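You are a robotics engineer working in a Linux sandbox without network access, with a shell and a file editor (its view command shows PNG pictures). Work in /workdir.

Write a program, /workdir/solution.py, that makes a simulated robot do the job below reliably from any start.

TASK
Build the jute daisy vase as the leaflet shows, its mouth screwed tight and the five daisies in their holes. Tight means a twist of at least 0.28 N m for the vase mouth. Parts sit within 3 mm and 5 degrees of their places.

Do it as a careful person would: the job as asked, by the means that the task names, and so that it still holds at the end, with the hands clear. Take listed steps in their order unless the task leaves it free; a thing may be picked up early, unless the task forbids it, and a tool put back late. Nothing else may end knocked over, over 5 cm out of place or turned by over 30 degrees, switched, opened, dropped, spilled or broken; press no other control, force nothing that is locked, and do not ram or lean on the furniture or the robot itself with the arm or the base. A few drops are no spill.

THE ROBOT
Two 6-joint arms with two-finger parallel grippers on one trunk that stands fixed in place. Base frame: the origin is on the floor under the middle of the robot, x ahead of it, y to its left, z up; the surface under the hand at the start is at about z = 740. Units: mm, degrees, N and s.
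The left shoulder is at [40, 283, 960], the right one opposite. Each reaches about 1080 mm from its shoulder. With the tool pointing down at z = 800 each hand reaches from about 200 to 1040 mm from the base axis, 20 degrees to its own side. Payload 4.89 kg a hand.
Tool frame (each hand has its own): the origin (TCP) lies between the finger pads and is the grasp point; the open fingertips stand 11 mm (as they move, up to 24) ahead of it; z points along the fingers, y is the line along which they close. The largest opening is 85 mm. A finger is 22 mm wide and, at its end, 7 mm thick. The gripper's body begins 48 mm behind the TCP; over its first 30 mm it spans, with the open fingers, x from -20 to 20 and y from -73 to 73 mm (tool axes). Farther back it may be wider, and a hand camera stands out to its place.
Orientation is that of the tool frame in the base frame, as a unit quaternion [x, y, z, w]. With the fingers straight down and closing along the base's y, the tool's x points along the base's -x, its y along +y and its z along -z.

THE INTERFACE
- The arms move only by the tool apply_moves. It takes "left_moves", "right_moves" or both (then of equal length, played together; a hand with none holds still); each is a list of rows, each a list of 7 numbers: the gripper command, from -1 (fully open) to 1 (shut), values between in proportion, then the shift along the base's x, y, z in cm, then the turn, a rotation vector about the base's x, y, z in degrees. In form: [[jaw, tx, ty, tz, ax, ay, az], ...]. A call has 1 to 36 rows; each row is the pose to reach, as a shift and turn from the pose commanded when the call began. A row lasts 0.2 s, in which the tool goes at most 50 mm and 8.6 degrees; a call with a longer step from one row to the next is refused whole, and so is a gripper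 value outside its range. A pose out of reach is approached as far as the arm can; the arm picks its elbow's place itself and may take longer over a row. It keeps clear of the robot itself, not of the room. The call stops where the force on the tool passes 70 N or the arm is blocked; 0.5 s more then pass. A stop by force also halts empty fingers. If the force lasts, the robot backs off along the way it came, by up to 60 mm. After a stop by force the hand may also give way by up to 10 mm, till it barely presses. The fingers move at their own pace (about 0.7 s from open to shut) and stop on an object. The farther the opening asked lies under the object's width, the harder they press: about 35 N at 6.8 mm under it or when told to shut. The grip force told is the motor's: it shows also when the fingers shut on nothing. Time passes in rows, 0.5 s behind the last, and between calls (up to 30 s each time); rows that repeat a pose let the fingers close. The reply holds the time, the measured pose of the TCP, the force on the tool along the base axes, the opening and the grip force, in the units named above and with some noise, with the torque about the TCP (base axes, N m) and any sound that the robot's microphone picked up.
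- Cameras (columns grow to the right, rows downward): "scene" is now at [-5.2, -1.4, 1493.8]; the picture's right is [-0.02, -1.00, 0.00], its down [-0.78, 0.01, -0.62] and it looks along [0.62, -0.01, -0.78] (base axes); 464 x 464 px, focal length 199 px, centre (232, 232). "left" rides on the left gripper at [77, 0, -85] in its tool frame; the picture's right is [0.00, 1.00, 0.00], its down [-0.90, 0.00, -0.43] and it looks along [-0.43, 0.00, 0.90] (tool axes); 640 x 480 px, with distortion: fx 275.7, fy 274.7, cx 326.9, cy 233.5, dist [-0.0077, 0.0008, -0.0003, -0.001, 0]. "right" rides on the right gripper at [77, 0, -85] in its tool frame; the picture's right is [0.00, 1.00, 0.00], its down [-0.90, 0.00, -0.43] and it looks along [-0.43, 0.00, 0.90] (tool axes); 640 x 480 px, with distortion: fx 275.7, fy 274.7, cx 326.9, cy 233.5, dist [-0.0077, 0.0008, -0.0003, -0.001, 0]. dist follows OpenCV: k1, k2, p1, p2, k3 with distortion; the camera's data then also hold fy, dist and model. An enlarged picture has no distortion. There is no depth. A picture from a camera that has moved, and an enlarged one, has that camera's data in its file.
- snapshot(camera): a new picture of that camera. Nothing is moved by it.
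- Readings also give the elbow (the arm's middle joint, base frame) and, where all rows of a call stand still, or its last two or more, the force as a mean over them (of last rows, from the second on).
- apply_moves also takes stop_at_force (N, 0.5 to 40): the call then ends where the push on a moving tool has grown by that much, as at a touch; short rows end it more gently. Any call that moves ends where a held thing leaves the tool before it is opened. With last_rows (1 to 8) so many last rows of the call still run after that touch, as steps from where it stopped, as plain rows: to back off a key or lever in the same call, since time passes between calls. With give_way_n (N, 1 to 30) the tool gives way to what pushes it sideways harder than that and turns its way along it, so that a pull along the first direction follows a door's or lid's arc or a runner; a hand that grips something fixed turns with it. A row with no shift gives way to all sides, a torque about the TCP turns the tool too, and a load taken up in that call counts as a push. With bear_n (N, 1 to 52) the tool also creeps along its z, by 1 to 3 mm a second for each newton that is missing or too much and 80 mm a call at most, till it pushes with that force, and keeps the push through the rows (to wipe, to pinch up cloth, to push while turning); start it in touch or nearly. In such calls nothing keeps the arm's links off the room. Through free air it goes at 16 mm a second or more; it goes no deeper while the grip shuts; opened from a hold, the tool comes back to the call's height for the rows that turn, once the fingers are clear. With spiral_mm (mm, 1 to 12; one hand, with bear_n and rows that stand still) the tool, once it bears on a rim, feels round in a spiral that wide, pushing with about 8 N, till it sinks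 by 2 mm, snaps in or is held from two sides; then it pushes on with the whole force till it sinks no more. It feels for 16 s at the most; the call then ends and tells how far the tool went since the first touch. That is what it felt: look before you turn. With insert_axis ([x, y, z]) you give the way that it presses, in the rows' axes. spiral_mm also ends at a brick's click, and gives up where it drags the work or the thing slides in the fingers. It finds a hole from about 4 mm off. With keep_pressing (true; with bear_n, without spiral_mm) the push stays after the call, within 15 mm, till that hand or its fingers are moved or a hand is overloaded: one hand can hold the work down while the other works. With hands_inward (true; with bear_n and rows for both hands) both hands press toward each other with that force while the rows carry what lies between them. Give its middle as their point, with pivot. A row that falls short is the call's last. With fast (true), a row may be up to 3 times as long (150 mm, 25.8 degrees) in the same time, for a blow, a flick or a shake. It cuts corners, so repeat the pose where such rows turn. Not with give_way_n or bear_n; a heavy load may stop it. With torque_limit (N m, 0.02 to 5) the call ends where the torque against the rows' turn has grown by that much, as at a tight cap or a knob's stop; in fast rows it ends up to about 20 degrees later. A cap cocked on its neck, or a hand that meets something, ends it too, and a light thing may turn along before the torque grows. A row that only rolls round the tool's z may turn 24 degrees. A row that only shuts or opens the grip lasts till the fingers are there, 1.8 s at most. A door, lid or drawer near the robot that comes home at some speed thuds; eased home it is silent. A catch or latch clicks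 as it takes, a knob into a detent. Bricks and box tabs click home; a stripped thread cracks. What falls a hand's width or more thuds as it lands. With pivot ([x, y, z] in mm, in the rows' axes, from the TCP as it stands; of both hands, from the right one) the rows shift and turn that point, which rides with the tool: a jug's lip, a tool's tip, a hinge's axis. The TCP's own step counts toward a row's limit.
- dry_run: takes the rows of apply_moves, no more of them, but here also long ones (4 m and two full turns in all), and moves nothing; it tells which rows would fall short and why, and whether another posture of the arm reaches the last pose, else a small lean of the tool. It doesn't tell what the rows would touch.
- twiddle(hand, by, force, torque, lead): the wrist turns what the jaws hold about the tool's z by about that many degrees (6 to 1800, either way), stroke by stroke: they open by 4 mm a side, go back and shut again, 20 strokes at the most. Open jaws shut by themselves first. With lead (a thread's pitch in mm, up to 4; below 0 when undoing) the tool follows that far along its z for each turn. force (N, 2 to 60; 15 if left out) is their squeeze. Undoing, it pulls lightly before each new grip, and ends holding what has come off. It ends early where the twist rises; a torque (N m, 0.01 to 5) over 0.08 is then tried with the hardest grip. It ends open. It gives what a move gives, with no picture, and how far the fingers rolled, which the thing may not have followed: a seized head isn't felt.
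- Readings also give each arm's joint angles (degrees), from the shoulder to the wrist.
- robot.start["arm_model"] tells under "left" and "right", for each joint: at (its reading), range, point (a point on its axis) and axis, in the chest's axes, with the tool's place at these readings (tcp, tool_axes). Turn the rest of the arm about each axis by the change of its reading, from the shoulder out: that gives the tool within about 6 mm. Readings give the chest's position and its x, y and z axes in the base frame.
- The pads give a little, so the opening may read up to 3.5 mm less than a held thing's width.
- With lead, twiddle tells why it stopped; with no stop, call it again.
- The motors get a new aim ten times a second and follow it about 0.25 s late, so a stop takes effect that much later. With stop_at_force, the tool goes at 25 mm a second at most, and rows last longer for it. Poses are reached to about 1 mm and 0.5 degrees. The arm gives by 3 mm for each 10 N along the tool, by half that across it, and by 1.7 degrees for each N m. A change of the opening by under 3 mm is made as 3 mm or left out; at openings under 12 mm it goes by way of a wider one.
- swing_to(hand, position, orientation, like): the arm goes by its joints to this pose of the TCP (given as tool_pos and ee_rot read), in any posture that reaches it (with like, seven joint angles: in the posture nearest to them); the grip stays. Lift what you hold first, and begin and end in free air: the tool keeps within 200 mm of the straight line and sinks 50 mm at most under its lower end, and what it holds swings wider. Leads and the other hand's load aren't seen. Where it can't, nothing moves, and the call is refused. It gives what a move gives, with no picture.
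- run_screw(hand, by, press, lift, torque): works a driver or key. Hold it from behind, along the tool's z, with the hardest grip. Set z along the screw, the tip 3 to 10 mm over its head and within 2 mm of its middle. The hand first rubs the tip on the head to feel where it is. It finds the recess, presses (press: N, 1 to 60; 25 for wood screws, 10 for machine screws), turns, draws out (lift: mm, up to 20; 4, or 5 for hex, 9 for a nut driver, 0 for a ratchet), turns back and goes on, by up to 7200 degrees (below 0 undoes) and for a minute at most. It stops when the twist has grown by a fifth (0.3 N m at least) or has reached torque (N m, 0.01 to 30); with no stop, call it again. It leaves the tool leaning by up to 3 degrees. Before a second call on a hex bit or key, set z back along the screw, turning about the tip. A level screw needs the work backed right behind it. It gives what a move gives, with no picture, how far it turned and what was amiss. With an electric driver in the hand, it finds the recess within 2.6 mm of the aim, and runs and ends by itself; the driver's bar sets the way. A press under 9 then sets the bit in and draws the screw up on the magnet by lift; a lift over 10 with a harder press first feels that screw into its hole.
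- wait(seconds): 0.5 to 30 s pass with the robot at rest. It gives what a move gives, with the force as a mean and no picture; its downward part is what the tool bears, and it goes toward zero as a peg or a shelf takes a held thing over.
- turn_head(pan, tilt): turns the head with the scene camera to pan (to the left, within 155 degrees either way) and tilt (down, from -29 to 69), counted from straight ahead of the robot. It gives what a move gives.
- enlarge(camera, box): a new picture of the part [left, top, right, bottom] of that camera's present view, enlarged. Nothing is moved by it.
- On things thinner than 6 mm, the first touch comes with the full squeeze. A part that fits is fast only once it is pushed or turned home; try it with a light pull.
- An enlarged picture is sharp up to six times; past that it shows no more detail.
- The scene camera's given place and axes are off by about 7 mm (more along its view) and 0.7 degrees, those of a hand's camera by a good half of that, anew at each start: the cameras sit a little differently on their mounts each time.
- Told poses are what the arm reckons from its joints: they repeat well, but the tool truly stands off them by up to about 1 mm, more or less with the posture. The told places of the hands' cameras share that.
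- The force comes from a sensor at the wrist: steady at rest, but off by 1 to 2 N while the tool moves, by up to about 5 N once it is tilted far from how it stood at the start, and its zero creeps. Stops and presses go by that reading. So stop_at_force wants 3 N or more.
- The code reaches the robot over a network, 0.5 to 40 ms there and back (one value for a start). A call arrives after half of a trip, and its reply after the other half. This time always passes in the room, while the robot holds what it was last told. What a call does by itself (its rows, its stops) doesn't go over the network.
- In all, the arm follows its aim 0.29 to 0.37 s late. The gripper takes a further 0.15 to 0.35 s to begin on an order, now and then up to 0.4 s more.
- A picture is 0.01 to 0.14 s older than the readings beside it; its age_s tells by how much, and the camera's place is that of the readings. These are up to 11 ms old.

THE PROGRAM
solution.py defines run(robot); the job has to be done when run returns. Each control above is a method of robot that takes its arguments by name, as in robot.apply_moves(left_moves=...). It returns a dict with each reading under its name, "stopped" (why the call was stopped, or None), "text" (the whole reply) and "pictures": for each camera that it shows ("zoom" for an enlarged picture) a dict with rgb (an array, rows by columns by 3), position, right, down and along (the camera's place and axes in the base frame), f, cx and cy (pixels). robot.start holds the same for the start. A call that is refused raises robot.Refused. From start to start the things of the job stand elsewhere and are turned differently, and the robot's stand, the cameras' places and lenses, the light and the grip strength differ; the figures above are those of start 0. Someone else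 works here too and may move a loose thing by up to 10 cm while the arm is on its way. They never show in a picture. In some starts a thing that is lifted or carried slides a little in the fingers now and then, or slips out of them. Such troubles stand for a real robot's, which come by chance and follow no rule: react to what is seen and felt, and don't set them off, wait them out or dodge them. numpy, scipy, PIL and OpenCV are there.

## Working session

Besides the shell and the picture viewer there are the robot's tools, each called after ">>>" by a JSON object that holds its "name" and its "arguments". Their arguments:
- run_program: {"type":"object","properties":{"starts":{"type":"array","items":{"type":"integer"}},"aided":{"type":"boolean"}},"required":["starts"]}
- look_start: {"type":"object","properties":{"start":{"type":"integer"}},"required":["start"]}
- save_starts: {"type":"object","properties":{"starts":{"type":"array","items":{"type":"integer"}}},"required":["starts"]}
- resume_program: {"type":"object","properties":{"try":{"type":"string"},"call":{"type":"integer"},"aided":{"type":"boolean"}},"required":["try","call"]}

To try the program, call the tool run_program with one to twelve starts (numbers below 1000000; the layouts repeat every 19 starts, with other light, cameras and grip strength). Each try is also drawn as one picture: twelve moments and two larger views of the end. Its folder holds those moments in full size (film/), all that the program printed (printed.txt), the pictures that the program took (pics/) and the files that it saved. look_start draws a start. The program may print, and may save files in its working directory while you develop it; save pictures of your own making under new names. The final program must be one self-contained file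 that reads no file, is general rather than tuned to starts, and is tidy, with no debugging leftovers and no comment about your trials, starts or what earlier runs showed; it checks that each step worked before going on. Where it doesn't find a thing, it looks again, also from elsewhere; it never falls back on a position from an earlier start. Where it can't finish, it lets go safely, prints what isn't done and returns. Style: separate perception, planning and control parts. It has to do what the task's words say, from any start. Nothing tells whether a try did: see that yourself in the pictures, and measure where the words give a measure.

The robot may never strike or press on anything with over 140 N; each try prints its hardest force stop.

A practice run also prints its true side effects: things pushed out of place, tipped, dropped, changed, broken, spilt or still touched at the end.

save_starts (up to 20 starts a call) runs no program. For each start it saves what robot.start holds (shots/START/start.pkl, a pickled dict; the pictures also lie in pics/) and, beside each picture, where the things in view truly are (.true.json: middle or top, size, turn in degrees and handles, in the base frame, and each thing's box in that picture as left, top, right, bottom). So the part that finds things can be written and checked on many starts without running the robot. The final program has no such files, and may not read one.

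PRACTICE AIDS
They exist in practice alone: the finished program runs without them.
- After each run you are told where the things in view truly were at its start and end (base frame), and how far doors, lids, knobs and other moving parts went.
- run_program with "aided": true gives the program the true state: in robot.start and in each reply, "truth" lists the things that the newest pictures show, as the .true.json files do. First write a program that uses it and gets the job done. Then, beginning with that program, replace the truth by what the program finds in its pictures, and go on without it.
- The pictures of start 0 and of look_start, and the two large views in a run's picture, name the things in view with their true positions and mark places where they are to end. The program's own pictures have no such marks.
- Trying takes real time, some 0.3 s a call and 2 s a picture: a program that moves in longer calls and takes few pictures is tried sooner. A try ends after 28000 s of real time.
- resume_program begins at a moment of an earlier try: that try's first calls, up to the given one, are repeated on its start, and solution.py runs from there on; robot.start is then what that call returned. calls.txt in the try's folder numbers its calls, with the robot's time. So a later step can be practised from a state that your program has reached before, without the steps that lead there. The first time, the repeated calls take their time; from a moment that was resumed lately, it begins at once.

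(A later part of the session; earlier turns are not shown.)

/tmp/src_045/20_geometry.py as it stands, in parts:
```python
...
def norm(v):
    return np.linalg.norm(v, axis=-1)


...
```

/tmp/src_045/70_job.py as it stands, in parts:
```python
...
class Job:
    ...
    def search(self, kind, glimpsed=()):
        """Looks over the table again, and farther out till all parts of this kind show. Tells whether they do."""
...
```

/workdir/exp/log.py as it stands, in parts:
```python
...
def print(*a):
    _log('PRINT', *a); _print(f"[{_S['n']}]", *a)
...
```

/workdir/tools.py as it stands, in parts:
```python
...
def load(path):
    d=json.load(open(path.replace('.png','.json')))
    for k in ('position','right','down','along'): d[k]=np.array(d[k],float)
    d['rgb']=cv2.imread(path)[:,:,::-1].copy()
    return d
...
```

```bash
cd /workdir && export OMP_NUM_THREADS=1; cat src/38_close.py; cat t_fin.py; python t_fin.py 045 | head -60
```

```text
# ======================================================================================
# Perception: close looks at one part
# ======================================================================================

FINE = (3, 2, 1.2, 0.8, 0.5)


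def refit(views, part):
    """A loose part, fitted anew near where it was seen. A ring may prove to be another one."""
    if part.kind.shape == "daisy":
        upright = part.pose.axis[2] > 0.95
        return fit_daisy(views, part.kind, part.pose, RACK_HOLE_DEPTH if upright else 0.0, 2.5)
    kinds = RINGS if part.kind in RINGS else [part.kind]
    return best_of(fit_closely(views, kind, part.pose) for kind in kinds)


def fit_closely(views, kind, start):
    rough = fit_round(views, kind, start)
    fine = fit_part(views, kind, rough.pose, [1, 1, 1, 2, 2, 2 * (kind is BLOCK)], FINE[2:])
    fine.score -= 0.1 * max(tint_miss(views, fine) - 3, 0)
    return fine


def is_there(view, part):
    """Whether a view shows a part where it was measured."""
    return fit_part([view], part.kind, part.pose, [0.7, 0.7, 0.7, 1, 1, 1], FINE[1:]).score > 0.2


def fit_base(view, base):
    """The post's top or the mouth, fitted sideways in one view."""
    above = {"post": -8, "mouth": 0}[base.kind.shape]
    return fit_part([view], base.kind, base.pose, [1.5, 1.5, 0, 0, 0, 0], (3, *FINE), above=above)


def block_offset(view, block):
    """How far, across its line of sight, a view shows the block from where it is thought to be."""
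    axes = frame(block.pose.pos - view.pose.pos, Z)
    seen = fit_part([view], BLOCK, block.pose, [3, 3, 0, 0, 0, 0], (6, 4, *FINE), axes, above=2)
    return (seen.pose.pos - block.pose.pos) * (seen.score > 0.3)


def squash_matrix(kind, pose, tool, gap):
    """How the fingers flatten a part, in its own frame."""
    across = tool.rot[:, 1] @ pose.rot
    return np.eye(3) - kind.soft * max(1 - (gap + 0.3) / (2 * kind.radius), 0) * np.outer(across, across)


def fit_held(views, held, tool, gap):
    """A round part in the fingers, which may have slid or swung between the pads."""
    kind, start = held.kind, tool @ held.pose
    axes, squash = frame(start.axis, np.cross(tool.rot[:, 1], start.axis)), squash_matrix(kind, start, tool, gap)
    best = Part(kind, start)
    for swing, (x, z) in product((0, 12, -12, 28, -28), ((0, 0), (0, 7), (6, 0), (-6, 0))):
        pose = start.turned(turn(axes[:, 1], swing), start.pos).shifted(tool.rot @ [x, 0, z])
        seen = fit_part(views, kind, pose, [3, 1, 3, 1.5, 5, 4 * (kind is BLOCK)], (4, *FINE), axes, squash=squash)
        best = seen if seen.score > best.score else best
        if best.score > 0.68:
            break
    return best


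def stem_match(view, kind, heads, ups):
    """How green a view is along each of some stems, and not green beside them and past their tips."""
    stems = heads[:, None] + np.linspace(kind.bottom + 2, -10, 14)[:, None] * ups[:, None]
    aside = 4.2 * unit(np.cross(ups, heads - view.pose.pos))[:, None]
    past = heads[:, None] + (kind.bottom - np.array([1.5, 3.5]))[:, None] * ups[:, None]

    def green(points, unseen):
        shown = view.sees(points)
        return ((shown * view.sample(likeness(view), points)).sum(1) + unseen) / (shown.sum(1) + 1)

    return (0.8 * green(stems, 0.5) + 0.2 * green(stems[:, :2], 0.5) - 0.2 * green(past, 0)
            - 0.25 * (green(stems + aside, 0) + green(stems - aside, 0)))


def fit_held_daisy(views, held, tool, gap, slide, swing):
    """A daisy that is held by its head, and may have slid and swung by so much between the pads."""
    kind, start = held.kind, tool @ held.pose
    slides = plane_grid(np.zeros(3), (slide, slide), 1.5).reshape(-1, 3)[:, [0, 2, 1]] @ tool.rot.T
    roughs = []
    for swings in np.arange(-swing, swing, 1.0).reshape(-1, 6):
        heads = np.tile(start.pos + slides, (len(swings), 1))
        ups = np.repeat([turn(tool.rot[:, 1], angle) @ start.axis for angle in swings], len(slides), 0)
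        matches = np.mean([stem_match(view, kind, heads, ups) for view in views], 0) - 0.003 * norm(heads - start.pos)
        best = np.argmax(matches)
        roughs.append(Part(kind, Pose(heads[best], turn_onto(start.axis, ups[best]) @ start.rot), matches[best]))
    fits = []
    for rough in [Part(kind, start), *sorted(roughs, key=lambda part: -part.score)[:5]]:
        seen = fit_part(views, kind, rough.pose, [2, 2, 2, 2.5, 2.5, 0], FINE,
                        squash=squash_matrix(kind, rough.pose, tool, gap))
        stem = np.mean([stem_match(view, kind, seen.pose.pos[None], seen.pose.axis[None]) for view in views])
        fits.append(Part(kind, seen.pose, (seen.score + stem) / 2))
    tip = start(kind.bottom * Z)
    return max(fits, key=lambda part: part.score - 0.06 * norm(part.pose(kind.bottom * Z) - tip) / slide)


def fit_planted(views, kind, seat, others):
    """A daisy that should stand in its hole, where it can only lean. Other parts may hide some of it."""
    shown, pivot = sunk_in(kind, HOLE_DEPTH), (kind.bottom + HOLE_DEPTH / 2) * Z

    def fit_from(start):
        def outline(eye):
            rows = outline_of(shown, eye + pivot) - np.pad(pivot, (0, 9))
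            sight = start(rows[:, None, :3] + unit(eye - rows[:, :3])[:, None] * np.linspace(2, 70, 35)[:, None])
            return rows[np.all([other.distance(sight).min(1) > 1.5 for other in others], 0)]

        pose, score = fit_pose(views, outline, start, [0.2, 0.2, 0.7, 1.2, 1.2, 0], FINE[1:])
        return Part(kind, pose @ Pose(-pivot), score)

    leans = [turn(X, a) @ turn(Y, b) for a, b in product((-3, 0, 3), repeat=2)]
    return best_of(fit_from(Pose(seat(pivot), lean)) for lean in leans)


def fit_built(views, kind, seat):
    """A round part that should sit in its seat, but may have stuck higher up."""
    spread = [0.3, 0.3, 4, 0.5, 0.5, 0] if kind.shape == "ring" else [1, 1, 4, 1.5, 1.5, 4 * (kind is BLOCK)]
    above = {"ring": 0, "mouth": -4, "block": 2}[kind.shape]
    bare = replace(kind, bores=kind.bores[:1]) if kind is MOUTH else kind
    start = spun_onto_holes(views, seat)[0] if kind is BLOCK else seat
    fits = [fit_part(views, bare, start.shifted(rise * Z), spread, FINE, above=above) for rise in (0, 5, 9, 14)]
    best = max(fits, key=lambda part: part.score - 0.005 * abs(part.pose.pos[2] - seat.pos[2]))
    best = Part(kind, best.pose, best.score)
    best.score -= 0.2 * max(tint_miss(views, best) - 3, 0)
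    return best


def sits_in(seen, seat, above=0.0, doubt=0.0):
    """Whether a part was seen in its seat, or at most so far above it. With doubt, a fainter fit will do."""
    off, kind = seat.local(seen.pose.pos), seen.kind
    spin = signed_angle(seat.rot[:, 0], seen.pose.rot[:, 0], Z)
    limits = {"daisy": (0.44, 9, 4, 8), "ring": (0.5, 6, 10, 10)}
    least, aside, high, lean = limits.get(kind.shape, (0.5, 4, 3, 6))
    return (seen.score > least - doubt and -6 < off[2] < above + high and norm(off[:2]) < aside
            and angle_between(seen.pose.axis, Z) < lean and (kind is not BLOCK or abs(spin) < 3.5))


def fit_caught(views, world, kind):
    """A part that has got caught on the top of the vase, level or cocked."""
    if kind.shape == "daisy":
        top = world.base_of(STEPS[-1]).pose(BLOCK.top * Z)
        fits = daisy_candidates(without(views, world.flowers()), world, [kind], top, (90, 90))
        return best_of((fit for fit in fits if fit.pose.pos[2] > top[2] - 30), Part(kind, Pose(top)))
    top = at_height(world.post.pose.pos, world.vase_top())
    leans = [np.eye(3)] + [turn(heading(yaw), 14) for yaw in range(0, 360, 90)]
    starts = [Pose(top + (rise - kind.bottom) * Z, lean) for rise in (-12, -6, 0) for lean in leans]
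    fits = [fit_closely(views, kind, start) for start in starts]
    return best_of((fit for fit in fits if fit.pose.axis[2] > 0), Part(kind, Pose(top)))


def align_scene_camera(view, board, shown):
    """Finds how the head's camera sits off its told place, from where its picture has shown the board."""
    anchor = view.told
    outline = placed_edges(anchor.inverse() @ board, board_outline(board.local(anchor.pos)))
    start = anchor.turned(turn_onto(board.pos - anchor.pos, shown.pos - anchor.pos), anchor.pos)
    seen, _ = fit_pose([view], lambda eye: outline, start, [5, 5, 8, 0.8, 0.8, 0.8], (18, 10, 6, 4))
    view.camera.correction = seen.inverse() @ anchor
    view.pose = view.told @ view.camera.correction


import glob,pickle,re,sys,numpy as np
for run in sorted(sum([glob.glob('/workdir/runs/%s_start*'%a) for a in sys.argv[1:]],[])):
    fs=sorted(glob.glob(run+'/d*fit_planted*.pkl'),key=lambda f:int(re.search(r'(\d+)\.pkl',f).group(1)))
    if not fs: continue
    t=pickle.load(open(fs[-1],'rb'))[2]
    if not t: continue
    b=[x for x in t if x['name'].startswith('five')]
    if not b: continue
    print(run[-11:],'blk',b[0]['yaw'],b[0]['tilt'],[(x['name'][0],x['tilt'],[int(v) for v in np.subtract(x['centre'],b[0]['centre'])[:2]]) for x in t if 'daisy' in x['name'] and x['centre'][2]>880])
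45_start301 blk 90.0 0 [('s', 3, [0, 20]), ('s', 4, [1, -18]), ('m', 4, [-17, -1]), ('m', 5, [21, 2]), ('t', 1, [1, 1])]
45_start308 blk -90.0 0 [('s', 3, [0, -18]), ('s', 4, [-1, 19]), ('m', 3, [-19, 2]), ('m', 3, [20, 2]), ('t', 0, [-1, 0])]
45_start311 blk 90.0 0 [('s', 3, [1, -18]), ('s', 4, [0, 20]), ('m', 3, [-20, 2]), ('m', 3, [21, 0]), ('t', 3, [-1, 2])]
45_start312 blk -179.0 0 [('s', 3, [0, -20]), ('s', 0, [-1, 19]), ('m', 3, [-21, -2]), ('m', 5, [21, 2]), ('t', 3, [-1, 2])]
45_start313 blk 90.0 0 [('s', 1, [0, -19]), ('s', 4, [1, 18]), ('m', 4, [-20, 1]), ('m', 5, [21, 1]), ('t', 3, [0, -2])]
45_start314 blk 1.0 0 [('s', 4, [-1, -20]), ('s', 3, [-1, 20]), ('m', 5, [21, -1]), ('m', 4, [-18, 1]), ('t', 4, [0, 2])]
45_start316 blk -2.0 0 [('s', 4, [1, -20]), ('s', 4, [2, 19]), ('m', 4, [-18, 2]), ('m', 5, [21, 1]), ('t', 1, [0, 1])]
45_start317 blk -89.0 0 [('s', 3, [1, -20]), ('s', 4, [-1, 18]), ('m', 5, [-21, 1]), ('m', 4, [18, -1]), ('t', 1, [0, -1])]
45_start318 blk -90.0 0 [('s', 4, [1, -19]), ('s', 0, [0, 19]), ('m', 5, [21, 1]), ('m', 4, [-18, 2]), ('t', 0, [0, 0])]
45_start319 blk 92.0 0 [('s', 0, [1, -20]), ('s', 4, [0, 18]), ('m', 4, [-18, 1]), ('m', 4, [20, 2]), ('t', 0, [0, -1])]
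45_start320 blk 90.0 0 [('s', 0, [-1, -19]), ('s', 3, [1, 19]), ('m', 3, [-19, -2]), ('m', 4, [21, -1]), ('t', 2, [1, 1])]
```

```bash
cd /workdir && export OMP_NUM_THREADS=1 && cat src/52_grasps.py && cat > t_hist.py <<'E'
import glob,pickle,re,sys,numpy as np
for run in sorted(sum([glob.glob('/workdir/runs/%s_start*'%a) for a in sys.argv[1:]],[])):
    fs=sorted(glob.glob(run+'/d*fit_planted*.pkl'),key=lambda f:int(re.search(r'(\d+)\.pkl',f).group(1)))
    H={}
    for f in fs:
        t=pickle.load(open(f,'rb'))[2]
        b=[x for x in t or [] if x['name'].startswith('five')]
        if not b: continue
        for x in t:
            if 'daisy' in x['name'] and x['centre'][2]>880:
                d=np.subtract(x['centre'],b[0]['centre'])[:2]
                key=x['name'][0]+('' if np.hypot(*d)<8 else 'xy'[int(abs(d[1])>abs(d[0]))]+'+-'[int(d.sum()<0)])
                H.setdefault(key,[]).append(x['tilt'])
    print(run[-11:],' '.join(f"{k}:{''.join(map(str,v))}" for k,v in H.items()))
E
python t_hist.py 045 044 042
```

```text
# ======================================================================================
# Planning: grasps and places
# ======================================================================================

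APPROACH = 38.0
TIP_DEPTHS = {"ring": (6, 3), "mouth": (5, 2), "block": (-3.5, -6), "daisy": (8, 5, 2.5)}


@dataclass
class Grasp:
    side: int
    tool: Pose
    width: float
    opening: float
    slant: float         # from the tool's z to the part's downward axis, toward the camera's side
    cost: float


@dataclass
class Plan:
    grasp: Grasp
    builds: bool         # else the part is only put down where it can be taken better


def grip_ways(kind, any_way):
    """The tool's slant and twist against the part, with the sites for the fingertips that go with them.

    A site is the width gripped, a height on the part's axis, depth and slide of the tips from there, and a cost.
    """
    body = kind.bodies[0]
    sites = [(2 * body.radius, (body.low + body.high) / 2, depth, 0, 0.4 * k)
             for k, depth in enumerate(TIP_DEPTHS["ring" if any_way and kind is BLOCK else kind.shape])]
    if any_way and kind.shape == "daisy":
        stem = kind.bodies[1]
        sites += [(2 * stem.radius, height, depth, slide, 1 + 0.01 * abs(height) + 0.1 * abs(slide))
                  for height in (-22, stem.low + 12) for depth, slide in ((4, 0), (2, -6), (2, 6))]
        faces = [(body.high - body.low, 0, -4.5, slide, 1.5 + 0.1 * abs(slide)) for slide in (0, -5, 5)]
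        yield from ((90, twist, faces) for twist in (90, -90))
    yield from ((slant, 0, sites) for slant in range(-180, 180, 10))


def slant_cost(kind, slant, any_way):
    """How badly a grasp at this slant suits building the part in, or putting it down."""
    if any_way and kind.shape == "daisy":
        return ((abs(slant) - 80) / 45) ** 2 if 20 <= abs(slant) <= 140 else np.inf
    if any_way:
        off = min(abs(slant), 180 - abs(slant)) if kind.shape == "ring" else abs(slant)
        return (off / 45) ** 2 if off <= 150 else np.inf
    if kind.shape == "daisy":
        return ((slant - 50) / 25) ** 2 if 20 <= slant <= 80 else np.inf
    return (slant / 12) ** 2 if abs(slant) <= 30 else np.inf


def grasps(world, side, part, any_way, near=None):
    """The grasps that have room, the best first."""
    kind, options = part.kind, []
    base = frame(-part.pose.axis, Z if abs(part.pose.axis[2]) < 0.99 else X)
    failed = [grasp for grasp in world.failed if grasp.side == side and norm(grasp.tool.pos - part.pose.pos) < 100]
    spins = range(0, 360, 30 if any_way and abs(part.pose.axis[2]) > 0.9 else 10)
    for (slant, twist, sites), spin in product(grip_ways(kind, any_way), spins):
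        rot = base @ turn(Z, spin) @ turn(Y, -slant) @ turn(Z, twist)
        lean, bank = np.degrees([np.arccos(np.clip(-rot[2, 2], -1, 1)), np.arcsin(np.clip(rot[2, 1], -1, 1))])
        cost = slant_cost(kind, slant, any_way) + (lean / 45) ** 2 + (bank / 20) ** 2
        if lean > 62 or abs(bank) > 42 or cost == np.inf:
            continue
        alike = sum(np.exp(-(turn_between(rot, grasp.tool.rot) / 30) ** 2) for grasp in failed)
        if alike > 1.3:
            continue
        cost += 0.7 * len(failed) + 2 * alike + (turn_between(rot, near.rot) / 60 if near else 0)
        for (width, height, depth, slide, extra), spare in product(sites, (16, 9)):
            tool = Pose(part.pose(height * Z) + rot @ [slide, 0, depth - tip_ahead(width)], rot)
            options.append(Grasp(side, tool, width, width + spare, slant, cost + extra + 0.6 * (spare < 16)))
    if not options:
        return []
    posture = Posture(side, [grasp.tool for grasp in options])
    for grasp, roll, stretch in zip(options, posture.roll, posture.stretch):
        grasp.cost += (abs(roll) / 150) ** 4 + (stretch / 790) ** 12
    options = [grasp for grasp, ok in zip(options, posture.reachable) if ok]
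    for backed, shut in ((0, True), (0, False), (12, False), (APPROACH, False)):
        kept = []
        for gap in {grasp.width if shut else grasp.opening for grasp in options}:
            group = [grasp for grasp in options if (grasp.width if shut else grasp.opening) == gap]
            posture = Posture(side, [grasp.tool @ Pose(-backed * Z) for grasp in group])
            rows = clearances(world, posture, gap, [part] if shut else [])
            for grasp, row, ok in zip(group, rows, posture.reachable):
                if ok and row.min() > 1.2:
                    grasp.cost += (backed == 0) * 3 * np.exp(-row / 2.5).sum()
                    kept.append(grasp)
        options = kept
    return sorted(options, key=lambda grasp: grasp.cost)


def free_seat(world, step):
    """Where this step's part is to sit; of two free holes, the one that its twin would reach worse."""
    base = world.base_of(step)
    seats = [base.pose @ Pose(place) for place in step.places]
    taken = [part.pose(part.kind.bottom * Z) for part in world.built if part.kind is step.kind]
    seats = [seat for seat in seats if all(norm((seat.pos - tip)[:2]) > 10 for tip in taken)]
    side = RIGHT if any(part.kind is step.kind and part.pose.pos[1] < 0 for part in world.loose) else LEFT
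    return max(seats, key=lambda seat: norm(seat.pos - shoulder(side)))


def final_seat(world, step):
    """Where this step's part sits in the end; the mouth is first set on its thread."""
    return free_seat(world, step).shifted(-THREAD_LENGTH * (step.kind is MOUTH) * Z)


def hover_shift(world, kind, seat, tool):
    """From the seat to where the held part and what it goes on can be seen in one picture."""
    up = (world.vase_top() + 9 - seat.pos[2] - kind.bottom) * Z
    if kind.shape == "daisy":
        return up
    return up + 6 * Z - unit(at_height(tool.rot[:, 0], 0)) * (kind.radius + (34 if kind is BLOCK else 20))


def widest_pass(world, seat):
    """The shift off a hole at which a stem passes best between the heads that stand over it."""
    shifts = plane_grid(np.zeros(3), (3, 3), 0.5).reshape(-1, 3)
    lines = at_height(seat.pos, world.vase_top()) + shifts[:, None] - np.arange(0, 40, 3)[:, None] * Z
    return shifts[np.argmax(np.minimum(world.distance(lines).min(1), 4.5) - 0.2 * norm(shifts))]


def lowest_stand(world, side, tool, gap):
    """How far above this pose the hand has to stay for want of room."""
    lifts = np.arange(0, 70, 1.0)
    free = room(world, side, [tool.shifted(lift * Z) for lift in lifts], gap) > 2.5
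    return lifts[free][0] if free.any() else np.inf


def seat_spin(world, side, held, seat, roll, margin):
    """The seat turned about its axis as suits the hand best, or None. held is in the tool frame."""
    kind = held.kind
    options = [seat @ Pose(rot=turn(Z, spin)) for spin in range(0, 360, 90 if kind is BLOCK else 10)]
    tools = [option @ held.pose.inverse() for option in options]
    posture = Posture(side, tools)
    costs = np.abs(posture.roll - roll) / 200 + (np.abs(posture.roll) / 150) ** 4
    if kind.shape == "daisy":
        off_side = angle_between(posture.rot[:, :, 1], side * X)
        costs += np.where(off_side < 45, (off_side / 20) ** 2, np.inf)
    costs[~posture.reachable] = np.inf
    best, least = None, np.inf
    for k in np.argsort(costs):
        if costs[k] >= least:
            break
        tool = tools[k]
        low = tool.shifted(max(0, world.post.pose.pos[2] - 50 - seat.pos[2]) * Z) if kind.shape == "ring" else tool
        way_in = [low.shifted(2 * Z), low.shifted(12 * Z), tool.shifted(hover_shift(world, kind, seat, tool))]
        free = min(room(world, side, way_in, 2 * kind.radius - 6 * kind.soft).min(),
                   room(world, side, [way_in[0], low @ Pose(-APPROACH * Z)], 2 * kind.radius + 8).min())
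        cost = costs[k] + 0.6 * max(5 - free, 0)
        if free > margin and cost < least:
            best, least = options[k], cost
    return best


def free_spots(world, kind):
    """Level spots with much room around them that both hands reach."""
    spots = world.grounded(world.board(plane_grid([-60, 0, 0], (150, 300), 20.0).reshape(-1, 3)))
    beyond = (np.abs(world.board.local(spots)[:, :2]) - BOARD.high[:2]).max(1)
    size = max(kind.radius, (kind.top - kind.bottom) / 2)
    space = world.distances(spots + 12 * Z)[1:].min(0) - size
    stretch = np.max([Posture(side, [Pose(spot, DOWN) for spot in spots]).stretch for side in (LEFT, RIGHT)], 0)
    worth = np.minimum(space, 75) - 0.3 * np.maximum(stretch - 700, 0) - 0.04 * norm(spots - world.board.pos)
    worth -= 999 * (np.abs(beyond) < size + 8)
    for _ in range(3):
        spot = spots[np.argmax(worth)]
        worth -= 999 * (norm(spots - spot) < 50)
        yield spot


def rest_tilts(kind, handy):
    """How far a part's axis is off the upright when it lies handy for building in, or just anyhow."""
    if kind.shape == "daisy":
        stem = kind.bodies[1]
        return [np.degrees(np.arctan2(stem.high - stem.low, kind.radius - stem.radius)) if handy else 40]
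    return [0, 180][:1 + (kind.shape == "ring")] if handy else [90]


def laid(kind, spot, axis):
    """The pose in which a part with its axis this way touches a level spot."""
    hull = np.vstack(Part(kind, Pose(rot=frame(axis))).hulls())
    return Pose(spot - at_height((hull.min(0) + hull.max(0)) / 2, hull[:, 2].min() - 0.5), frame(axis))


def rest_poses(world, side, held, width, handy):
    """Poses in which the held part can be put down or let drop a little, the best first."""
    kind = held.kind
    axes = [turn(Z, yaw) @ turn(Y, tilt) @ Z for tilt in rest_tilts(kind, handy) for yaw in range(0, 360, 30)]
    for drop, spot in product((0, 4, 10), free_spots(world, kind)):
        lying = [laid(kind, spot + drop * Z, axis) for axis in np.unique(np.round(axes, 6) + 0.0, axis=0)]
        options = [pose @ Pose(rot=turn(Z, spin)) for pose in lying for spin in range(0, 360, 15)]
        tools = [option @ held.pose.inverse() for option in options]
        posture = Posture(side, tools)
        lean = angle_between(posture.rot[:, :, 2], -Z)
        costs = (lean / 45) ** 2 + (posture.rot[:, 2, 1] / 0.2) ** 2 + (posture.roll / 150) ** 4
        order = [k for k in np.argsort(costs) if posture.reachable[k] and lean[k] < 65 and costs[k] < 9][:30]
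        if order:
            free = np.min([room(world, side, [tools[k] for k in order], gap) for gap in (width, width + 12)], 0)
            if free.max() > 1.5:
                yield options[order[np.argmax(free > 1.5)]]


def first_distinct(options, count):
    """The first grasps of the list that differ in slant, width or depth."""
    distinct = {}
    for grasp in options:
        distinct.setdefault((grasp.slant, grasp.width, round(grasp.tool.pos[2] / 4)), grasp)
    return list(distinct.values())[:count]


def plan_move(world, step, part, sides, near=None):
    """How to build a part in; if it can't be taken so, how to put it down where it can, or can be turned over."""
    others = replace(world, loose=[other for other in world.loose if other is not part])
    for builds in (True, False) if step else (False,):
        options = [grasp for side in sides for grasp in first_distinct(grasps(world, side, part, not builds, near), 25)]
        options.sort(key=lambda grasp: grasp.cost + 0.5 * sides.index(grasp.side))
        for handy, grasp in product((True, False)[:2 - builds], options):
            held, side = Part(part.kind, grasp.tool.inverse() @ part.pose), grasp.side
            if builds:
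                goal = seat_spin(others, side, held, free_seat(others, step), Posture(side, [grasp.tool]).roll[0], 2.5)
            else:
                goal = next(rest_poses(others, side, held, grasp.width, handy), None)
            if goal is not None and can_get_to(world, side, grasp.tool @ Pose(-APPROACH * Z), grasp.opening):
                return Plan(grasp, builds)
    return None


42_start102 sy+:44444 sy-:3444 mx+:555 mx-:33 t:0
42_start111 sy+:00034 sy-:1124 mx+:455 mx-:43 t:3
42_start127 sy-:21100 sy+:0000 mx+:333 mx-:44 t:1
42_start142 sy+:12222 sy-:3333 mx+:444 mx-:33 t:3
42_start152 sy-:22221 sy+:2220 mx+:011 mx-:44 t:3
42_start153 sy+:10000 sy-:5554 mx+:334 mx-:10 t:1
42_start156 sy-:22222 sy+:3333 mx+:344 mx-:03 t:3
42_start158 sy-:22222 sy+:0000 mx+:554 mx-:33 t:1
42_start161 sy+:00020 sy-:3333 mx+:555 mx-:43 t:1
42_start164 sy-:33333 sy+:3332 mx+:334 mx-:44 t:2
42_start167 sy+:00000 sy-:3333 mx+:333 mx-:54 t:1
42_start178 sy+:10002 sy-:2233 mx+:344 mx-:43 t:3
044_start14 
44_start300 
44_start301 
44_start302 
44_start303 
44_start304 
44_start305 
44_start306 
44_start307 
44_start308 
44_start309 
44_start310 
45_start301 sy+:223333 sy-:44444 mx+:2255 mx-:44 t:1
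45_start308 sy-:33333 sy+:4444 mx+:333 mx-:43 t:0
45_start311 sy+:22224 sy-:3333 mx+:333 mx-:53 t:3
45_start312 sy+:000000 sy-:33333 mx+:4455 mx-:23 t:3
45_start313 sy+:44444 sy-:3331 mx+:555 mx-:24 t:3
45_start314 sy-:44444 sy+:0003 mx+:555 mx-:44 t:4
45_start315 
45_start316 sy-:334444 sy+:44444 mx+:3555 mx-:444 t:1
45_start317 sy-:33333 sy+:4444 mx+:444 mx-:55 t:1
45_start318 sy+:20000 sy-:4444 mx+:355 mx-:44 t:0
45_start319 sy+:33444 sy-:0000 mx+:344 mx-:54 t:0
45_start320 sy+:33333 sy-:0000 mx+:344 mx-:43 t:2
```

```bash
cd /workdir && ls start0 start0/pics; cat shots/0/pics/000_scene.true.json | head -c 2500; python - <<'E'
import pickle
s=pickle.load(open('/workdir/shots/0/start.pkl','rb')); print(s.keys()); print(s.get('text','')[:300])
E
```

```text
start0:
pics

start0/pics:
000_left.json
000_left.png
000_right.json
000_right.png
000_scene.json
000_scene.png
{"time_s": 0.0, "things": [{"name": "green wound ring", "centre": [570.0, 66.0, 758.0], "size": [47.0, 47.0, 19.0], "yaw": -9.0, "tilt": 0, "foot_top_z": [749.0, 768.0], "box": [210, 230, 220, 239]}, {"name": "cream wound ring", "centre": [702.0, 185.0, 758.0], "size": [55.0, 55.0, 19.0], "yaw": 89.0, "tilt": 0, "foot_top_z": [749.0, 768.0], "box": [187, 210, 198, 220]}, {"name": "red wound ring", "centre": [595.0, 287.0, 758.0], "size": [59.0, 59.0, 19.0], "yaw": -134.0, "tilt": 0, "foot_top_z": [749.0, 768.0], "box": [162, 226, 176, 237]}, {"name": "beige wound ring", "centre": [769.0, 263.0, 758.0], "size": [52.0, 52.0, 19.0], "yaw": -133.0, "tilt": 0, "foot_top_z": [749.0, 768.0], "box": [174, 202, 184, 210]}, {"name": "purple wound ring", "centre": [750.0, 343.0, 758.0], "size": [43.0, 43.0, 19.0], "yaw": -89.0, "tilt": 0, "foot_top_z": [749.0, 768.0], "box": [159, 205, 168, 213]}, {"name": "five-hole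 stem block", "centre": [570.0, -192.0, 762.0], "size": [50.0, 50.0, 26.0], "yaw": -164.0, "tilt": 0, "foot_top_z": [749.0, 775.0], "box": [264, 227, 276, 239]}, {"name": "short twine daisy", "centre": [743.0, -329.0, 749.0], "size": [29.0, 29.0, 57.0], "yaw": 133.0, "tilt": 75, "foot_top_z": [725.0, 773.0]}, {"name": "short twine daisy", "centre": [771.0, 28.0, 764.0], "size": [29.0, 29.0, 57.0], "yaw": -154.0, "tilt": 90, "foot_top_z": [745.0, 782.0]}, {"name": "middling twine daisy", "centre": [764.0, -63.0, 788.0], "size": [29.0, 29.0, 79.0], "yaw": -104.0, "tilt": 180, "foot_top_z": [749.0, 828.0]}, {"name": "middling twine daisy", "centre": [697.0, -205.0, 758.0], "size": [29.0, 29.0, 79.0], "yaw": 3.0, "tilt": 80, "foot_top_z": [734.0, 781.0]}, {"name": "tall twine daisy", "centre": [729.0, -146.0, 803.0], "size": [42.0, 42.0, 103.0], "yaw": -90.0, "tilt": 2, "foot_top_z": [750.0, 855.0], "box": [254, 193, 263, 208]}, {"name": "vase mouth", "centre": [579.0, -42.0, 764.0], "size": [60.0, 60.0, 30.0], "yaw": 10.0, "tilt": 0, "foot_top_z": [749.0, 779.0], "box": [232, 225, 245, 237]}, {"name": "vase foot", "centre": [675.0, 55.0, 812.0], "size": [84.0, 84.0, 126.0], "yaw": -90.0, "tilt": 0, "foot_top_z": [749.0, 875.0], "box": [209, 199, 227, 226]}, {"name": "project board", "centre": [675.0, 55.0, 756.0], "size": [660.0, 220.0, 33.0], "yaw": -90.0, "tilt": 0, "foot_top_z": [740.0, 773.0], "box": [148, 203, 287, 239]}, {"name": "light switch rocker", "centre": [1085.0, -470.0, 1193.0], "handles": [[1085.0, -470.0, 1173.0]], "moves": "turns", "axis": dict_keys(['stopped', 'text', 'clock', 'left_tool_pos', 'left_ee_rot', 'left_ft_force', 'left_ft_torque', 'left_finger_gap', 'left_grasp_force', 'left_joint angles', 'left_elbow', 'right_tool_pos', 'right_ee_rot', 'right_ft_force',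 'right_ft_torque', 'right_finger_gap', 'right_grasp_force', 'right_joint angles', 'right_elbow', 'chest position', 'chest axes', 'head pan, tilt', 'pictures', 'arm_model'])
clock: 0.0
left_tool_pos: [517.2, 216.8, 1081.6]
left_ee_rot: [0.0, 1.0, 0.0, 0.0]
left_ft_force: [0.0, 0.0, 0.0]
left_ft_torque: [0.0, 0.0, 0.0]
left_finger_gap: 85.2
left_grasp_force: 0.1
left_joint angles: [8.4, -0.7, 0.0, 99.7, 99.0, 90.0, 8.5]
left_elbow: [54.1, 414.3, 1384.9]
right_tool_pos: [
```

View /workdir/start0/pics/000_left.png

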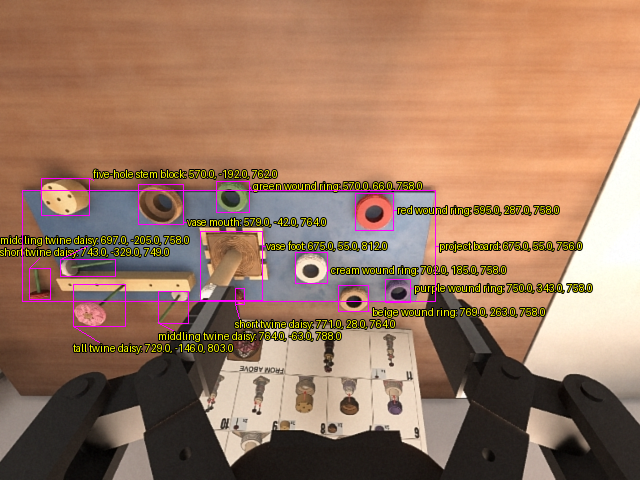

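```bash
cd /workdir && cat > t_strict.py <<'E'
import glob,pickle,re,sys,numpy as np
A={'s':[],'m':[],'t':[]}; Bk=[]; W=[]
for run in sorted(sum([glob.glob('/workdir/runs/%s_start*'%a) for a in sys.argv[1:]],[])):
    fs=sorted(glob.glob(run+'/d*fit_planted*.pkl'),key=lambda f:int(re.search(r'(\d+)\.pkl',f).group(1)))
    if not fs: continue
    t=pickle.load(open(fs[-1],'rb'))[2]
    if not t: continue
    b=[x for x in t if x['name'].startswith('five')]; m=[x for x in t if x['name']=='vase mouth']
    if not b or not m: continue
    c=np.array(m[0]['centre'][:2]); bo=np.array(b[0]['centre'][:2])-c; Bk.append([*bo,(b[0]['yaw']+45)%90-45]); out=[]
    for x in t:
        if 'daisy' in x['name'] and x['centre'][2]>880:
            d=np.array(x['centre'][:2])-c
            e=min((d-h for h in ((0,0),(19.2,0),(-19.2,0),(0,19.2),(0,-19.2))),key=np.linalg.norm)
            A[x['name'][0]].append(np.linalg.norm(e)); out.append(f"{x['name'][0]}{np.linalg.norm(e):.1f}")
    W.append(max(float(o[1:]) for o in out)); print(run[-11:],Bk[-1],*out)
for k,v in A.items(): print(k,len(v),np.round(np.percentile(v,[10,50,90,100]),1),'>3:',np.mean(np.array(v)>3).round(2))
print('runs >3',np.mean(np.array(W)>3),'block rms',np.sqrt(np.mean(np.square(Bk),0)))
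E
python t_strict.py 036 037 042 045 | sed 's/np.float64//g'
```

```text
036_start19 [(1.0), (0.0), -2.0] s1.0 s2.2 m2.3 m2.1 t2.0
036_start20 [(-1.0), (0.0), 0.0] s1.3 s0.2 m2.0 m1.6 t2.0
036_start21 [(0.0), (-1.0), -1.0] s0.8 s1.0 m1.3 m2.1 t2.0
036_start22 [(-1.0), (0.0), 0.0] s1.3 s0.8 m1.3 m1.3 t2.2
036_start23 [(0.0), (0.0), 0.0] s1.3 s1.3 m1.0 m2.1 t3.0
036_start24 [(0.0), (1.0), 0.0] s1.3 s0.2 m2.3 m1.0 t1.0
036_start25 [(0.0), (0.0), -4.0] s3.0 s2.2 m0.8 m0.8 t2.0
036_start26 [(0.0), (0.0), -1.0] s1.3 s0.2 m1.0 m2.2 t2.2
036_start31 [(0.0), (-1.0), 0.0] s1.8
036_start33 [(0.0), (0.0), -1.0] s0.8 s0.8 m2.1 m1.3 t2.0
036_start34 [(0.0), (-1.0), -2.0] s0.2 s1.2 m1.0 m2.1 t1.4
036_start37 [(1.0), (-1.0), 2.0] s2.2 s1.2 m2.2 m3.0 t2.2
037_start27 [(0.0), (0.0), 0.0] s1.0 s1.3 m1.3 m1.0 t1.0
037_start28 [(0.0), (0.0), 0.0] s0.8
037_start29 [(-1.0), (0.0), 1.0] s1.3 s2.0 m2.2 m0.8 t2.2
037_start30 [(-1.0), (-1.0), 0.0] s1.3 s0.2 m1.0 m1.3 t1.4
037_start32 [(0.0), (1.0), -1.0] s0.2 s1.8 m2.7 m1.3 t1.0
037_start36 [(-1.0), (0.0), 0.0] s2.2 s1.2 m2.2 m1.0 t3.2
037_start40 [(0.0), (-1.0), 0.0] s0.2 s1.0 m1.0 m2.4 t1.4
037_start43 [(-1.0), (0.0), -3.0] s1.6 s2.0 m2.2 m1.2 t1.0
037_start44 [(-1.0), (0.0), 0.0] s1.6 s1.0 m1.0 m1.3 t1.4
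037_start50 [(0.0), (0.0), -1.0] s0.8 s1.6 m1.6 m2.1 t1.0
037_start56 [(0.0), (0.0), 0.0] s1.0 s1.3 m1.0 m2.2 t2.2
42_start102 [(0.0), (-1.0), 1.0] s1.0 s0.2 m0.2 m2.4 t1.4
42_start111 [(-1.0), (0.0), 2.0] s3.0 s1.0 m0.8 m1.3 t2.8
42_start127 [(0.0), (0.0), 0.0] s0.2 s0.8 m2.0 m1.6 t1.4
42_start142 [(-1.0), (1.0), 1.0] s1.3 s0.2 m1.8 m0.8 t1.4
42_start152 [(-1.0), (1.0), 2.0] s0.2 s2.2 m2.0 m1.3 t1.4
42_start153 [(0.0), (-1.0), -1.0] s1.2 s1.3 m1.0 m1.2 t2.0
42_start156 [(1.0), (0.0), 0.0] s1.3 s0.8 m1.3 m3.4 t2.2
42_start158 [(0.0), (-1.0), 1.0] s1.8 s1.6 m3.0 m1.0 t1.0
42_start161 [(0.0), (0.0), 0.0] s1.0 s1.0 m1.3 m2.1 t1.0
42_start164 [(0.0), (0.0), -2.0] s0.8 s1.0 m1.6 m2.1 t2.0
42_start167 [(0.0), (0.0), 0.0] s0.2 s1.2 m1.0 m1.6 t0.0
42_start178 [(0.0), (0.0), 0.0] s1.6 s0.8 m1.3 m2.3 t2.8
45_start301 [(0.0), (-1.0), 0.0] s0.2 s1.0 m3.0 m2.1 t1.0
45_start308 [(0.0), (-1.0), 0.0] s0.2 s1.6 m1.0 m1.3 t1.4
45_start311 [(0.0), (-1.0), 0.0] s1.0 s0.2 m1.3 m2.1 t1.4
45_start312 [(-1.0), (0.0), 1.0] s1.3 s2.0 m3.4 m2.2 t2.8
45_start313 [(0.0), (0.0), 0.0] s0.2 s1.6 m1.3 m2.1 t2.0
45_start314 [(0.0), (-1.0), 1.0] s2.1 s1.0 m2.7 m1.2 t1.0
45_start316 [(0.0), (1.0), -2.0] s1.0 s2.2 m3.2 m2.7 t2.0
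45_start317 [(0.0), (0.0), 1.0] s1.3 s1.6 m2.1 m1.6 t1.0
45_start318 [(0.0), (1.0), 0.0] s1.6 s0.8 m2.7 m3.2 t1.0
45_start319 [(0.0), (0.0), 2.0] s1.3 s1.2 m1.6 m2.2 t1.0
45_start320 [(-1.0), (0.0), 0.0] s2.0 s0.2 m2.2 m1.3 t1.0
s 90 [0.2 1.2 2.  3. ] >3: 0.02
m 88 [1.  1.6 2.7 3.4] >3: 0.05
t 44 [1.  1.4 2.7 3.2] >3: 0.02
runs >3 0.10869565217391304 block rms [0.57104024 0.64268459 1.23358791]
```

```bash
cd /workdir; cp -r src src_045; cat src/50_motion.py src/20_geometry.py
```

```text
# ======================================================================================
# Planning: the arm's reach, clearances and routes
# ======================================================================================

LEFT, RIGHT = 1, -1
DOWN = frame(-Z, -X)
UPPER_ARM, FOREARM, WRIST_OFFSET, WRIST_LINK, TOOL_LENGTH = 425.0, 392.2, 133.9, 99.7, 242.0
ROLL_LIMIT = 171.0
ROW_SHIFT, ROW_TURN = 45.0, 8.0
WIDE_BERTH = 18.0


def shoulder(side):
    return np.array([60.0, 420.0 * side, 960.0])


class Posture:
    """How an arm stands, elbow up, for each of some tool poses."""

    def __init__(self, side, poses):
        self.pos, self.rot = np.array([p.pos for p in poses]), np.array([p.rot for p in poses])
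        axis = self.rot[:, :, 2]
        wrist = self.pos - TOOL_LENGTH * axis
        dx, dy, _ = (wrist - shoulder(side)).T
        yaw = np.arctan2(dy, dx) + np.arcsin(side * WRIST_OFFSET / np.maximum(np.hypot(dx, dy), WRIST_OFFSET))
        forward = np.column_stack([np.cos(yaw), np.sin(yaw), 0 * yaw])
        sideways = np.cross(Z, forward)
        self.link = unit(np.cross(axis, sideways) + 1e-9)
        self.roll = np.degrees(np.arctan2(np.sum(np.cross(self.rot[:, :, 0], self.link) * axis, 1),
                                          -np.sum(self.rot[:, :, 0] * self.link, 1)))
        joint = wrist - WRIST_LINK * self.link
        out, up = np.sum((joint - shoulder(side)) * forward, 1), joint[:, 2] - shoulder(side)[2]
        self.stretch = np.hypot(out, up)
        self.reachable = ((out > 150) & (self.stretch < UPPER_ARM + FOREARM - 8) & (np.abs(self.roll) < ROLL_LIMIT)
                          & (np.abs(np.sum(axis * sideways, 1)) < 0.95))
        cosine = (FOREARM ** 2 + self.stretch ** 2 - UPPER_ARM ** 2) / (2 * FOREARM * self.stretch)
        slope = (np.arctan2(up, out) - np.arccos(np.clip(cosine, -1, 1)))[:, None]
        to_elbow, outer = -np.cos(slope) * forward - np.sin(slope) * Z, joint + 127 * side * sideways
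        self.knuckles = np.stack([wrist + 55 * axis, wrist, wrist - 25 * axis, joint, (joint + outer) / 2, outer,
                                  outer + 90 * to_elbow, outer + 180 * to_elbow], 1)


@lru_cache(maxsize=16)
def hand_points(gap):
    """Points on the fingers and on the rest of the hand, in the tool frame."""
    fingers = [box.surface(7.5 if k < 4 else 13) for k, box in enumerate(finger_boxes(gap))]
    palm = plane_grid(HAND_BOXES[0].high[2] * Z, (10, 10), 10).reshape(-1, 3)
    return np.vstack(fingers), np.vstack([palm, *(box.surface(20) for box in HAND_BOXES)])


def clearances(world, posture, gap, without=(), load=None):
    """For each pose, a row with its distances from the things around."""
    def placed(points):
        return points @ posture.rot.transpose(0, 2, 1) + posture.pos[:, None]

    fingers, body = hand_points(round(gap))
    rows = [world.distances(placed(fingers), without).min(2), world.distances(placed(body), without).min(2) - 2,
            world.distances(posture.knuckles, without).min(2) - 65]
    if load is not None:
        rows.append(world.distances(placed(np.vstack(load.hulls())), without).min(2))
    return np.vstack(rows).T


def room(world, side, poses, gap, without=(), load=None):
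    """The least clearance of each pose; far below zero if the arm can't reach it."""
    posture = Posture(side, poses)
    return np.where(posture.reachable, clearances(world, posture, gap, without, load).min(1), -999.0)


def glide(side, start, goal, shift=ROW_SHIFT):
    """Rows along a straight line, turning the way that keeps the last joint within its range."""
    rolls = Posture(side, [start, goal]).roll

    def between(count):
        shares = np.arange(1, count + 1) / count
        poses = [Pose(start.pos + t * (goal.pos - start.pos), frame(start.axis + t * (goal.axis - start.axis)))
                 for t in shares]
        spins = rolls[0] + shares * (rolls[1] - rolls[0]) - Posture(side, poses).roll
        return [pose @ Pose(rot=turn(Z, spin)) for pose, spin in zip(poses, spins)]

    rough = [start] + between(10)
    angle = 10 * max(turn_between(a.rot, b.rot) for a, b in zip(rough, rough[1:]))
    return between(int(max(norm(goal.pos - start.pos) / shift, angle / ROW_TURN)) + 1)


def rest_of(side, poses, now):
    """The rows that are left of a way on which the tool has halted."""
    nearest = np.argmin([norm(pose.pos - now.pos) + 5 * turn_between(pose.rot, now.rot) for pose in poses])
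    return glide(side, now, poses[nearest], 20.0) + poses[nearest + 1:]


def home(side):
    """Where a hand waits, out of the other's way."""
    return Pose([440, 530 * side, 1050], DOWN)


def exits(side, pose):
    """Ways to leave a pose, as a first rise and then a level shift toward the arm's shoulder or side."""
    inward = unit(at_height(shoulder(side) - pose.pos, 0))
    shifts = (0 * inward, 60 * inward, 130 * inward, 220 * inward, 110 * side * Y, 90 * inward + 150 * side * Y)
    return list(product((40, 0), shifts))


def way_out(pose, height, rise, shift):
    return [pose, Pose(at_height(pose.pos, min(pose.pos[2] + rise, height)), pose.rot),
            Pose(at_height(pose.pos, height) + shift, pose.rot)]


def route(world, side, start, goal, gap, load=None):
    """Rows that take the tool clear of everything to the goal, or None.

    The clearance asked for grows with the distance from either end.
    """
    margins = room(world, side, [start, goal], gap, load=load) - 1.5
    checked = {}

    def is_free(a, b, growth):
        key = (a.pos.tobytes(), b.pos.tobytes(), a.rot.tobytes(), b.rot.tobytes())
        if key not in checked:
            rows = glide(side, a, b, 12.0)
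            checked[key] = (room(world, side, rows, gap, load=load),
                            norm(np.array([row.pos for row in rows])[:, None] - [start.pos, goal.pos]))
        free, away = checked[key]
        return np.all(free > np.clip((margins + growth * away).min(1), -20, WIDE_BERTH))

    def detour(option):
        lift, *ends = option
        return 2 * lift + sum(norm(shift) + 3 * (40 - rise) for rise, shift in ends)

    ways = [[start, goal]]
    for lift, out, back in sorted(product((0, 35, 70, 110, 160), exits(side, start), exits(side, goal)), key=detour):
        height = max(start.pos[2], goal.pos[2]) + lift
        ways.append(way_out(start, height, *out) + way_out(goal, height, *back)[::-1])
    for growth, way in product((0.25, 0), ways):
        legs = [(a, b) for a, b in zip(way, way[1:]) if np.any(a.pos != b.pos) or np.any(a.rot != b.rot)]
        if all(is_free(a, b, growth) for a, b in sorted(legs, key=lambda leg: np.any(leg[0].rot != leg[1].rot))):
            return [pose for a, b in legs for pose in (*glide(side, a, b), b)] or [goal]
    return None


def roomier_poses(world, side, pose, gap, load):
    """A few poses with more room, to which the tool can go straight from a tight spot."""
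    least = min(room(world, side, [pose], gap, load=load)[0], WIDE_BERTH) - 1.5
    ends = []
    for way in filter(any, product((-1, 0, 1), repeat=3)):
        line = [pose.shifted(length * unit(way)) for length in range(12, 150, 12)]
        free = room(world, side, line, gap, load=load)
        free *= np.minimum.accumulate(free) > least
        ends.append((free.max(), line[np.argmax(free)]))
    return [end for free, end in sorted(ends, key=lambda entry: -entry[0])[:3] if free > 0]


def find_way(world, side, start, goal, gap, load):
    """A route to the goal; if need be, one by way of a roomier place or of the hand's home."""
    def stopovers():
        yield []
        for pose in roomier_poses(world, side, start, gap, load):
            yield [pose]
        yield [home(side)]

    for stops in stopovers():
        legs = [route(world, side, a, b, gap, load) for a, b in zip([start, *stops], [*stops, goal])]
        if all(legs):
            return sum(legs, [])
    return None


def can_get_to(world, side, pose, gap):
    return route(world, side, home(side), pose, gap) is not None


def nearest_free(world, side, pose, gap, margin=20.0):
    """The pose itself or one shifted up, back or toward the arm's own side, that has room."""
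    shifts = sorted(product((0, -40, -80, -130), (0, 40 * side, 80 * side, 130 * side), (0, 30, 60, 100)), key=norm)
    options = [pose.shifted(np.array(shift, float)) for shift in shifts]
    free = np.nonzero(room(world, side, options, gap) > margin)[0]
    return options[free[0]] if len(free) else None


def camera_pose(place, target, yaw):
    """The tool pose that has the camera at a place, with the target in the part of its picture that is free."""
    rot = turn(Z, yaw) @ DOWN
    rot = turn_onto(rot @ turn(Y, -7) @ Z, target - place) @ rot
    return Pose(place - rot @ MOUNT.pos, rot)


def survey_poses(side, centre):
    """Four views over one half of the board, from all its sides."""
    views = (((10, 400), (0, 300), -90), ((-130, 310), (-25, 290), 0),
             ((-130, 70), (-25, 100), 0), ((10, 90), (0, 170), 90))
    return [camera_pose(centre + [place[0], side * place[1], 320], centre + [aim[0], side * aim[1], 0], side * yaw)
            for place, aim, yaw in views]


def look_poses(world, side, tool, target, gap):
    """Two poses near a tool pose, from which the camera sees the target from different sides."""
    options, costs = [], []
    for upright, back, ahead, aside in product((0, 0.5, 1), (115, 160), (0, 45, -35), (-55, 0, 55)):
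        rot = turn_onto(tool.axis, unit(tool.axis - upright * (tool.axis + Z))) @ tool.rot
        options.append(Pose(target - rot @ [ahead, aside, back], rot))
        costs.append(12 * abs(upright - 0.5) + 0.3 * (back - 115) + 0.3 * abs(ahead))
    eyes = np.array([option(MOUNT.pos) for option in options])
    sight = target + unit(eyes - target)[:, None] * np.linspace(35, 190, 16)[:, None]
    costs = np.array(costs) + 60 * (world.distance(sight).min(1) < 14) + 999 * (room(world, side, options, gap) < 15)
    costs += 0.5 * np.maximum(Posture(side, options).stretch - 770, 0)
    worth = 4 * np.minimum(angle_between((eyes - target)[:, None], eyes - target), 28) - costs - costs[:, None]
    for _ in range(6):
        pair = np.unravel_index(np.argmax(worth), worth.shape)
        if worth[pair] < -500:
            break
        barred = [k for k in pair if not can_get_to(world, side, options[k], gap)]
        if not barred:
            return [options[k] for k in pair]
        worth[barred] = worth[:, barred] = -999
    return None


# ======================================================================================
# Geometry
# ======================================================================================

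X, Y, Z = np.eye(3)


def unit(v):
    v = np.asarray(v, float)
    return v / np.linalg.norm(v, axis=-1, keepdims=True)


def norm(v):
    return np.linalg.norm(v, axis=-1)


def angle_between(a, b):
    return np.degrees(np.arccos(np.clip(np.sum(unit(a) * unit(b), -1), -1, 1)))


def signed_angle(a, b, axis):
    return np.degrees(np.arctan2(np.cross(a, b) @ axis, a @ b - (a @ axis) * (b @ axis)))


def heading(degrees):
    return np.array([np.cos(np.radians(degrees)), np.sin(np.radians(degrees)), 0.0])


def turn(axis, degrees):
    return cv2.Rodrigues(unit(axis) * np.radians(degrees))[0]


def turn_onto(a, b):
    """The least rotation that takes direction a to direction b."""
    axis = np.cross(a, b)
    return turn(axis, angle_between(a, b)) if norm(axis) > 1e-9 else np.eye(3)


def rotation_vector(rot):
    return np.degrees(Rotation.from_matrix(rot).as_rotvec())


def turn_between(a, b):
    """The angle between two orientations."""
    return np.degrees(np.arccos(np.clip((np.sum(a * b) - 1) / 2, -1, 1)))


def frame(z, x=None):
    """Axes with the given z, and with x as near to the given one as can be."""
    z = unit(z)
    x = np.asarray(x, float) if x is not None else X if abs(z[0]) < 0.8 else Y
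    x = unit(x - z * (x @ z))
    return np.column_stack([x, np.cross(z, x), z])


def at_height(point, z):
    return np.array([point[0], point[1], z])


class Pose:
    """A rigid placement. Calling it takes points from its own frame to the outer one."""

    def __init__(self, pos=(0, 0, 0), rot=np.eye(3)):
        self.pos, self.rot = np.array(pos, float), np.array(rot, float)

    def __call__(self, points):
        return np.asarray(points, float) @ self.rot.T + self.pos

    def __matmul__(self, other):
        return Pose(self(other.pos), self.rot @ other.rot)

    def local(self, points):
        return (np.asarray(points, float) - self.pos) @ self.rot

    def inverse(self):
        return Pose(-self.pos @ self.rot, self.rot.T)

    def shifted(self, by):
        return Pose(self.pos + by, self.rot)

    def turned(self, rot, about):
        return Pose(about + rot @ (self.pos - about), rot @ self.rot)

    @property
    def axis(self):
        return self.rot[:, 2]


def small_pose(v):
    """A pose from three shifts and three turns."""
    return Pose(v[:3], cv2.Rodrigues(np.radians(np.asarray(v[3:6], float)))[0])
```

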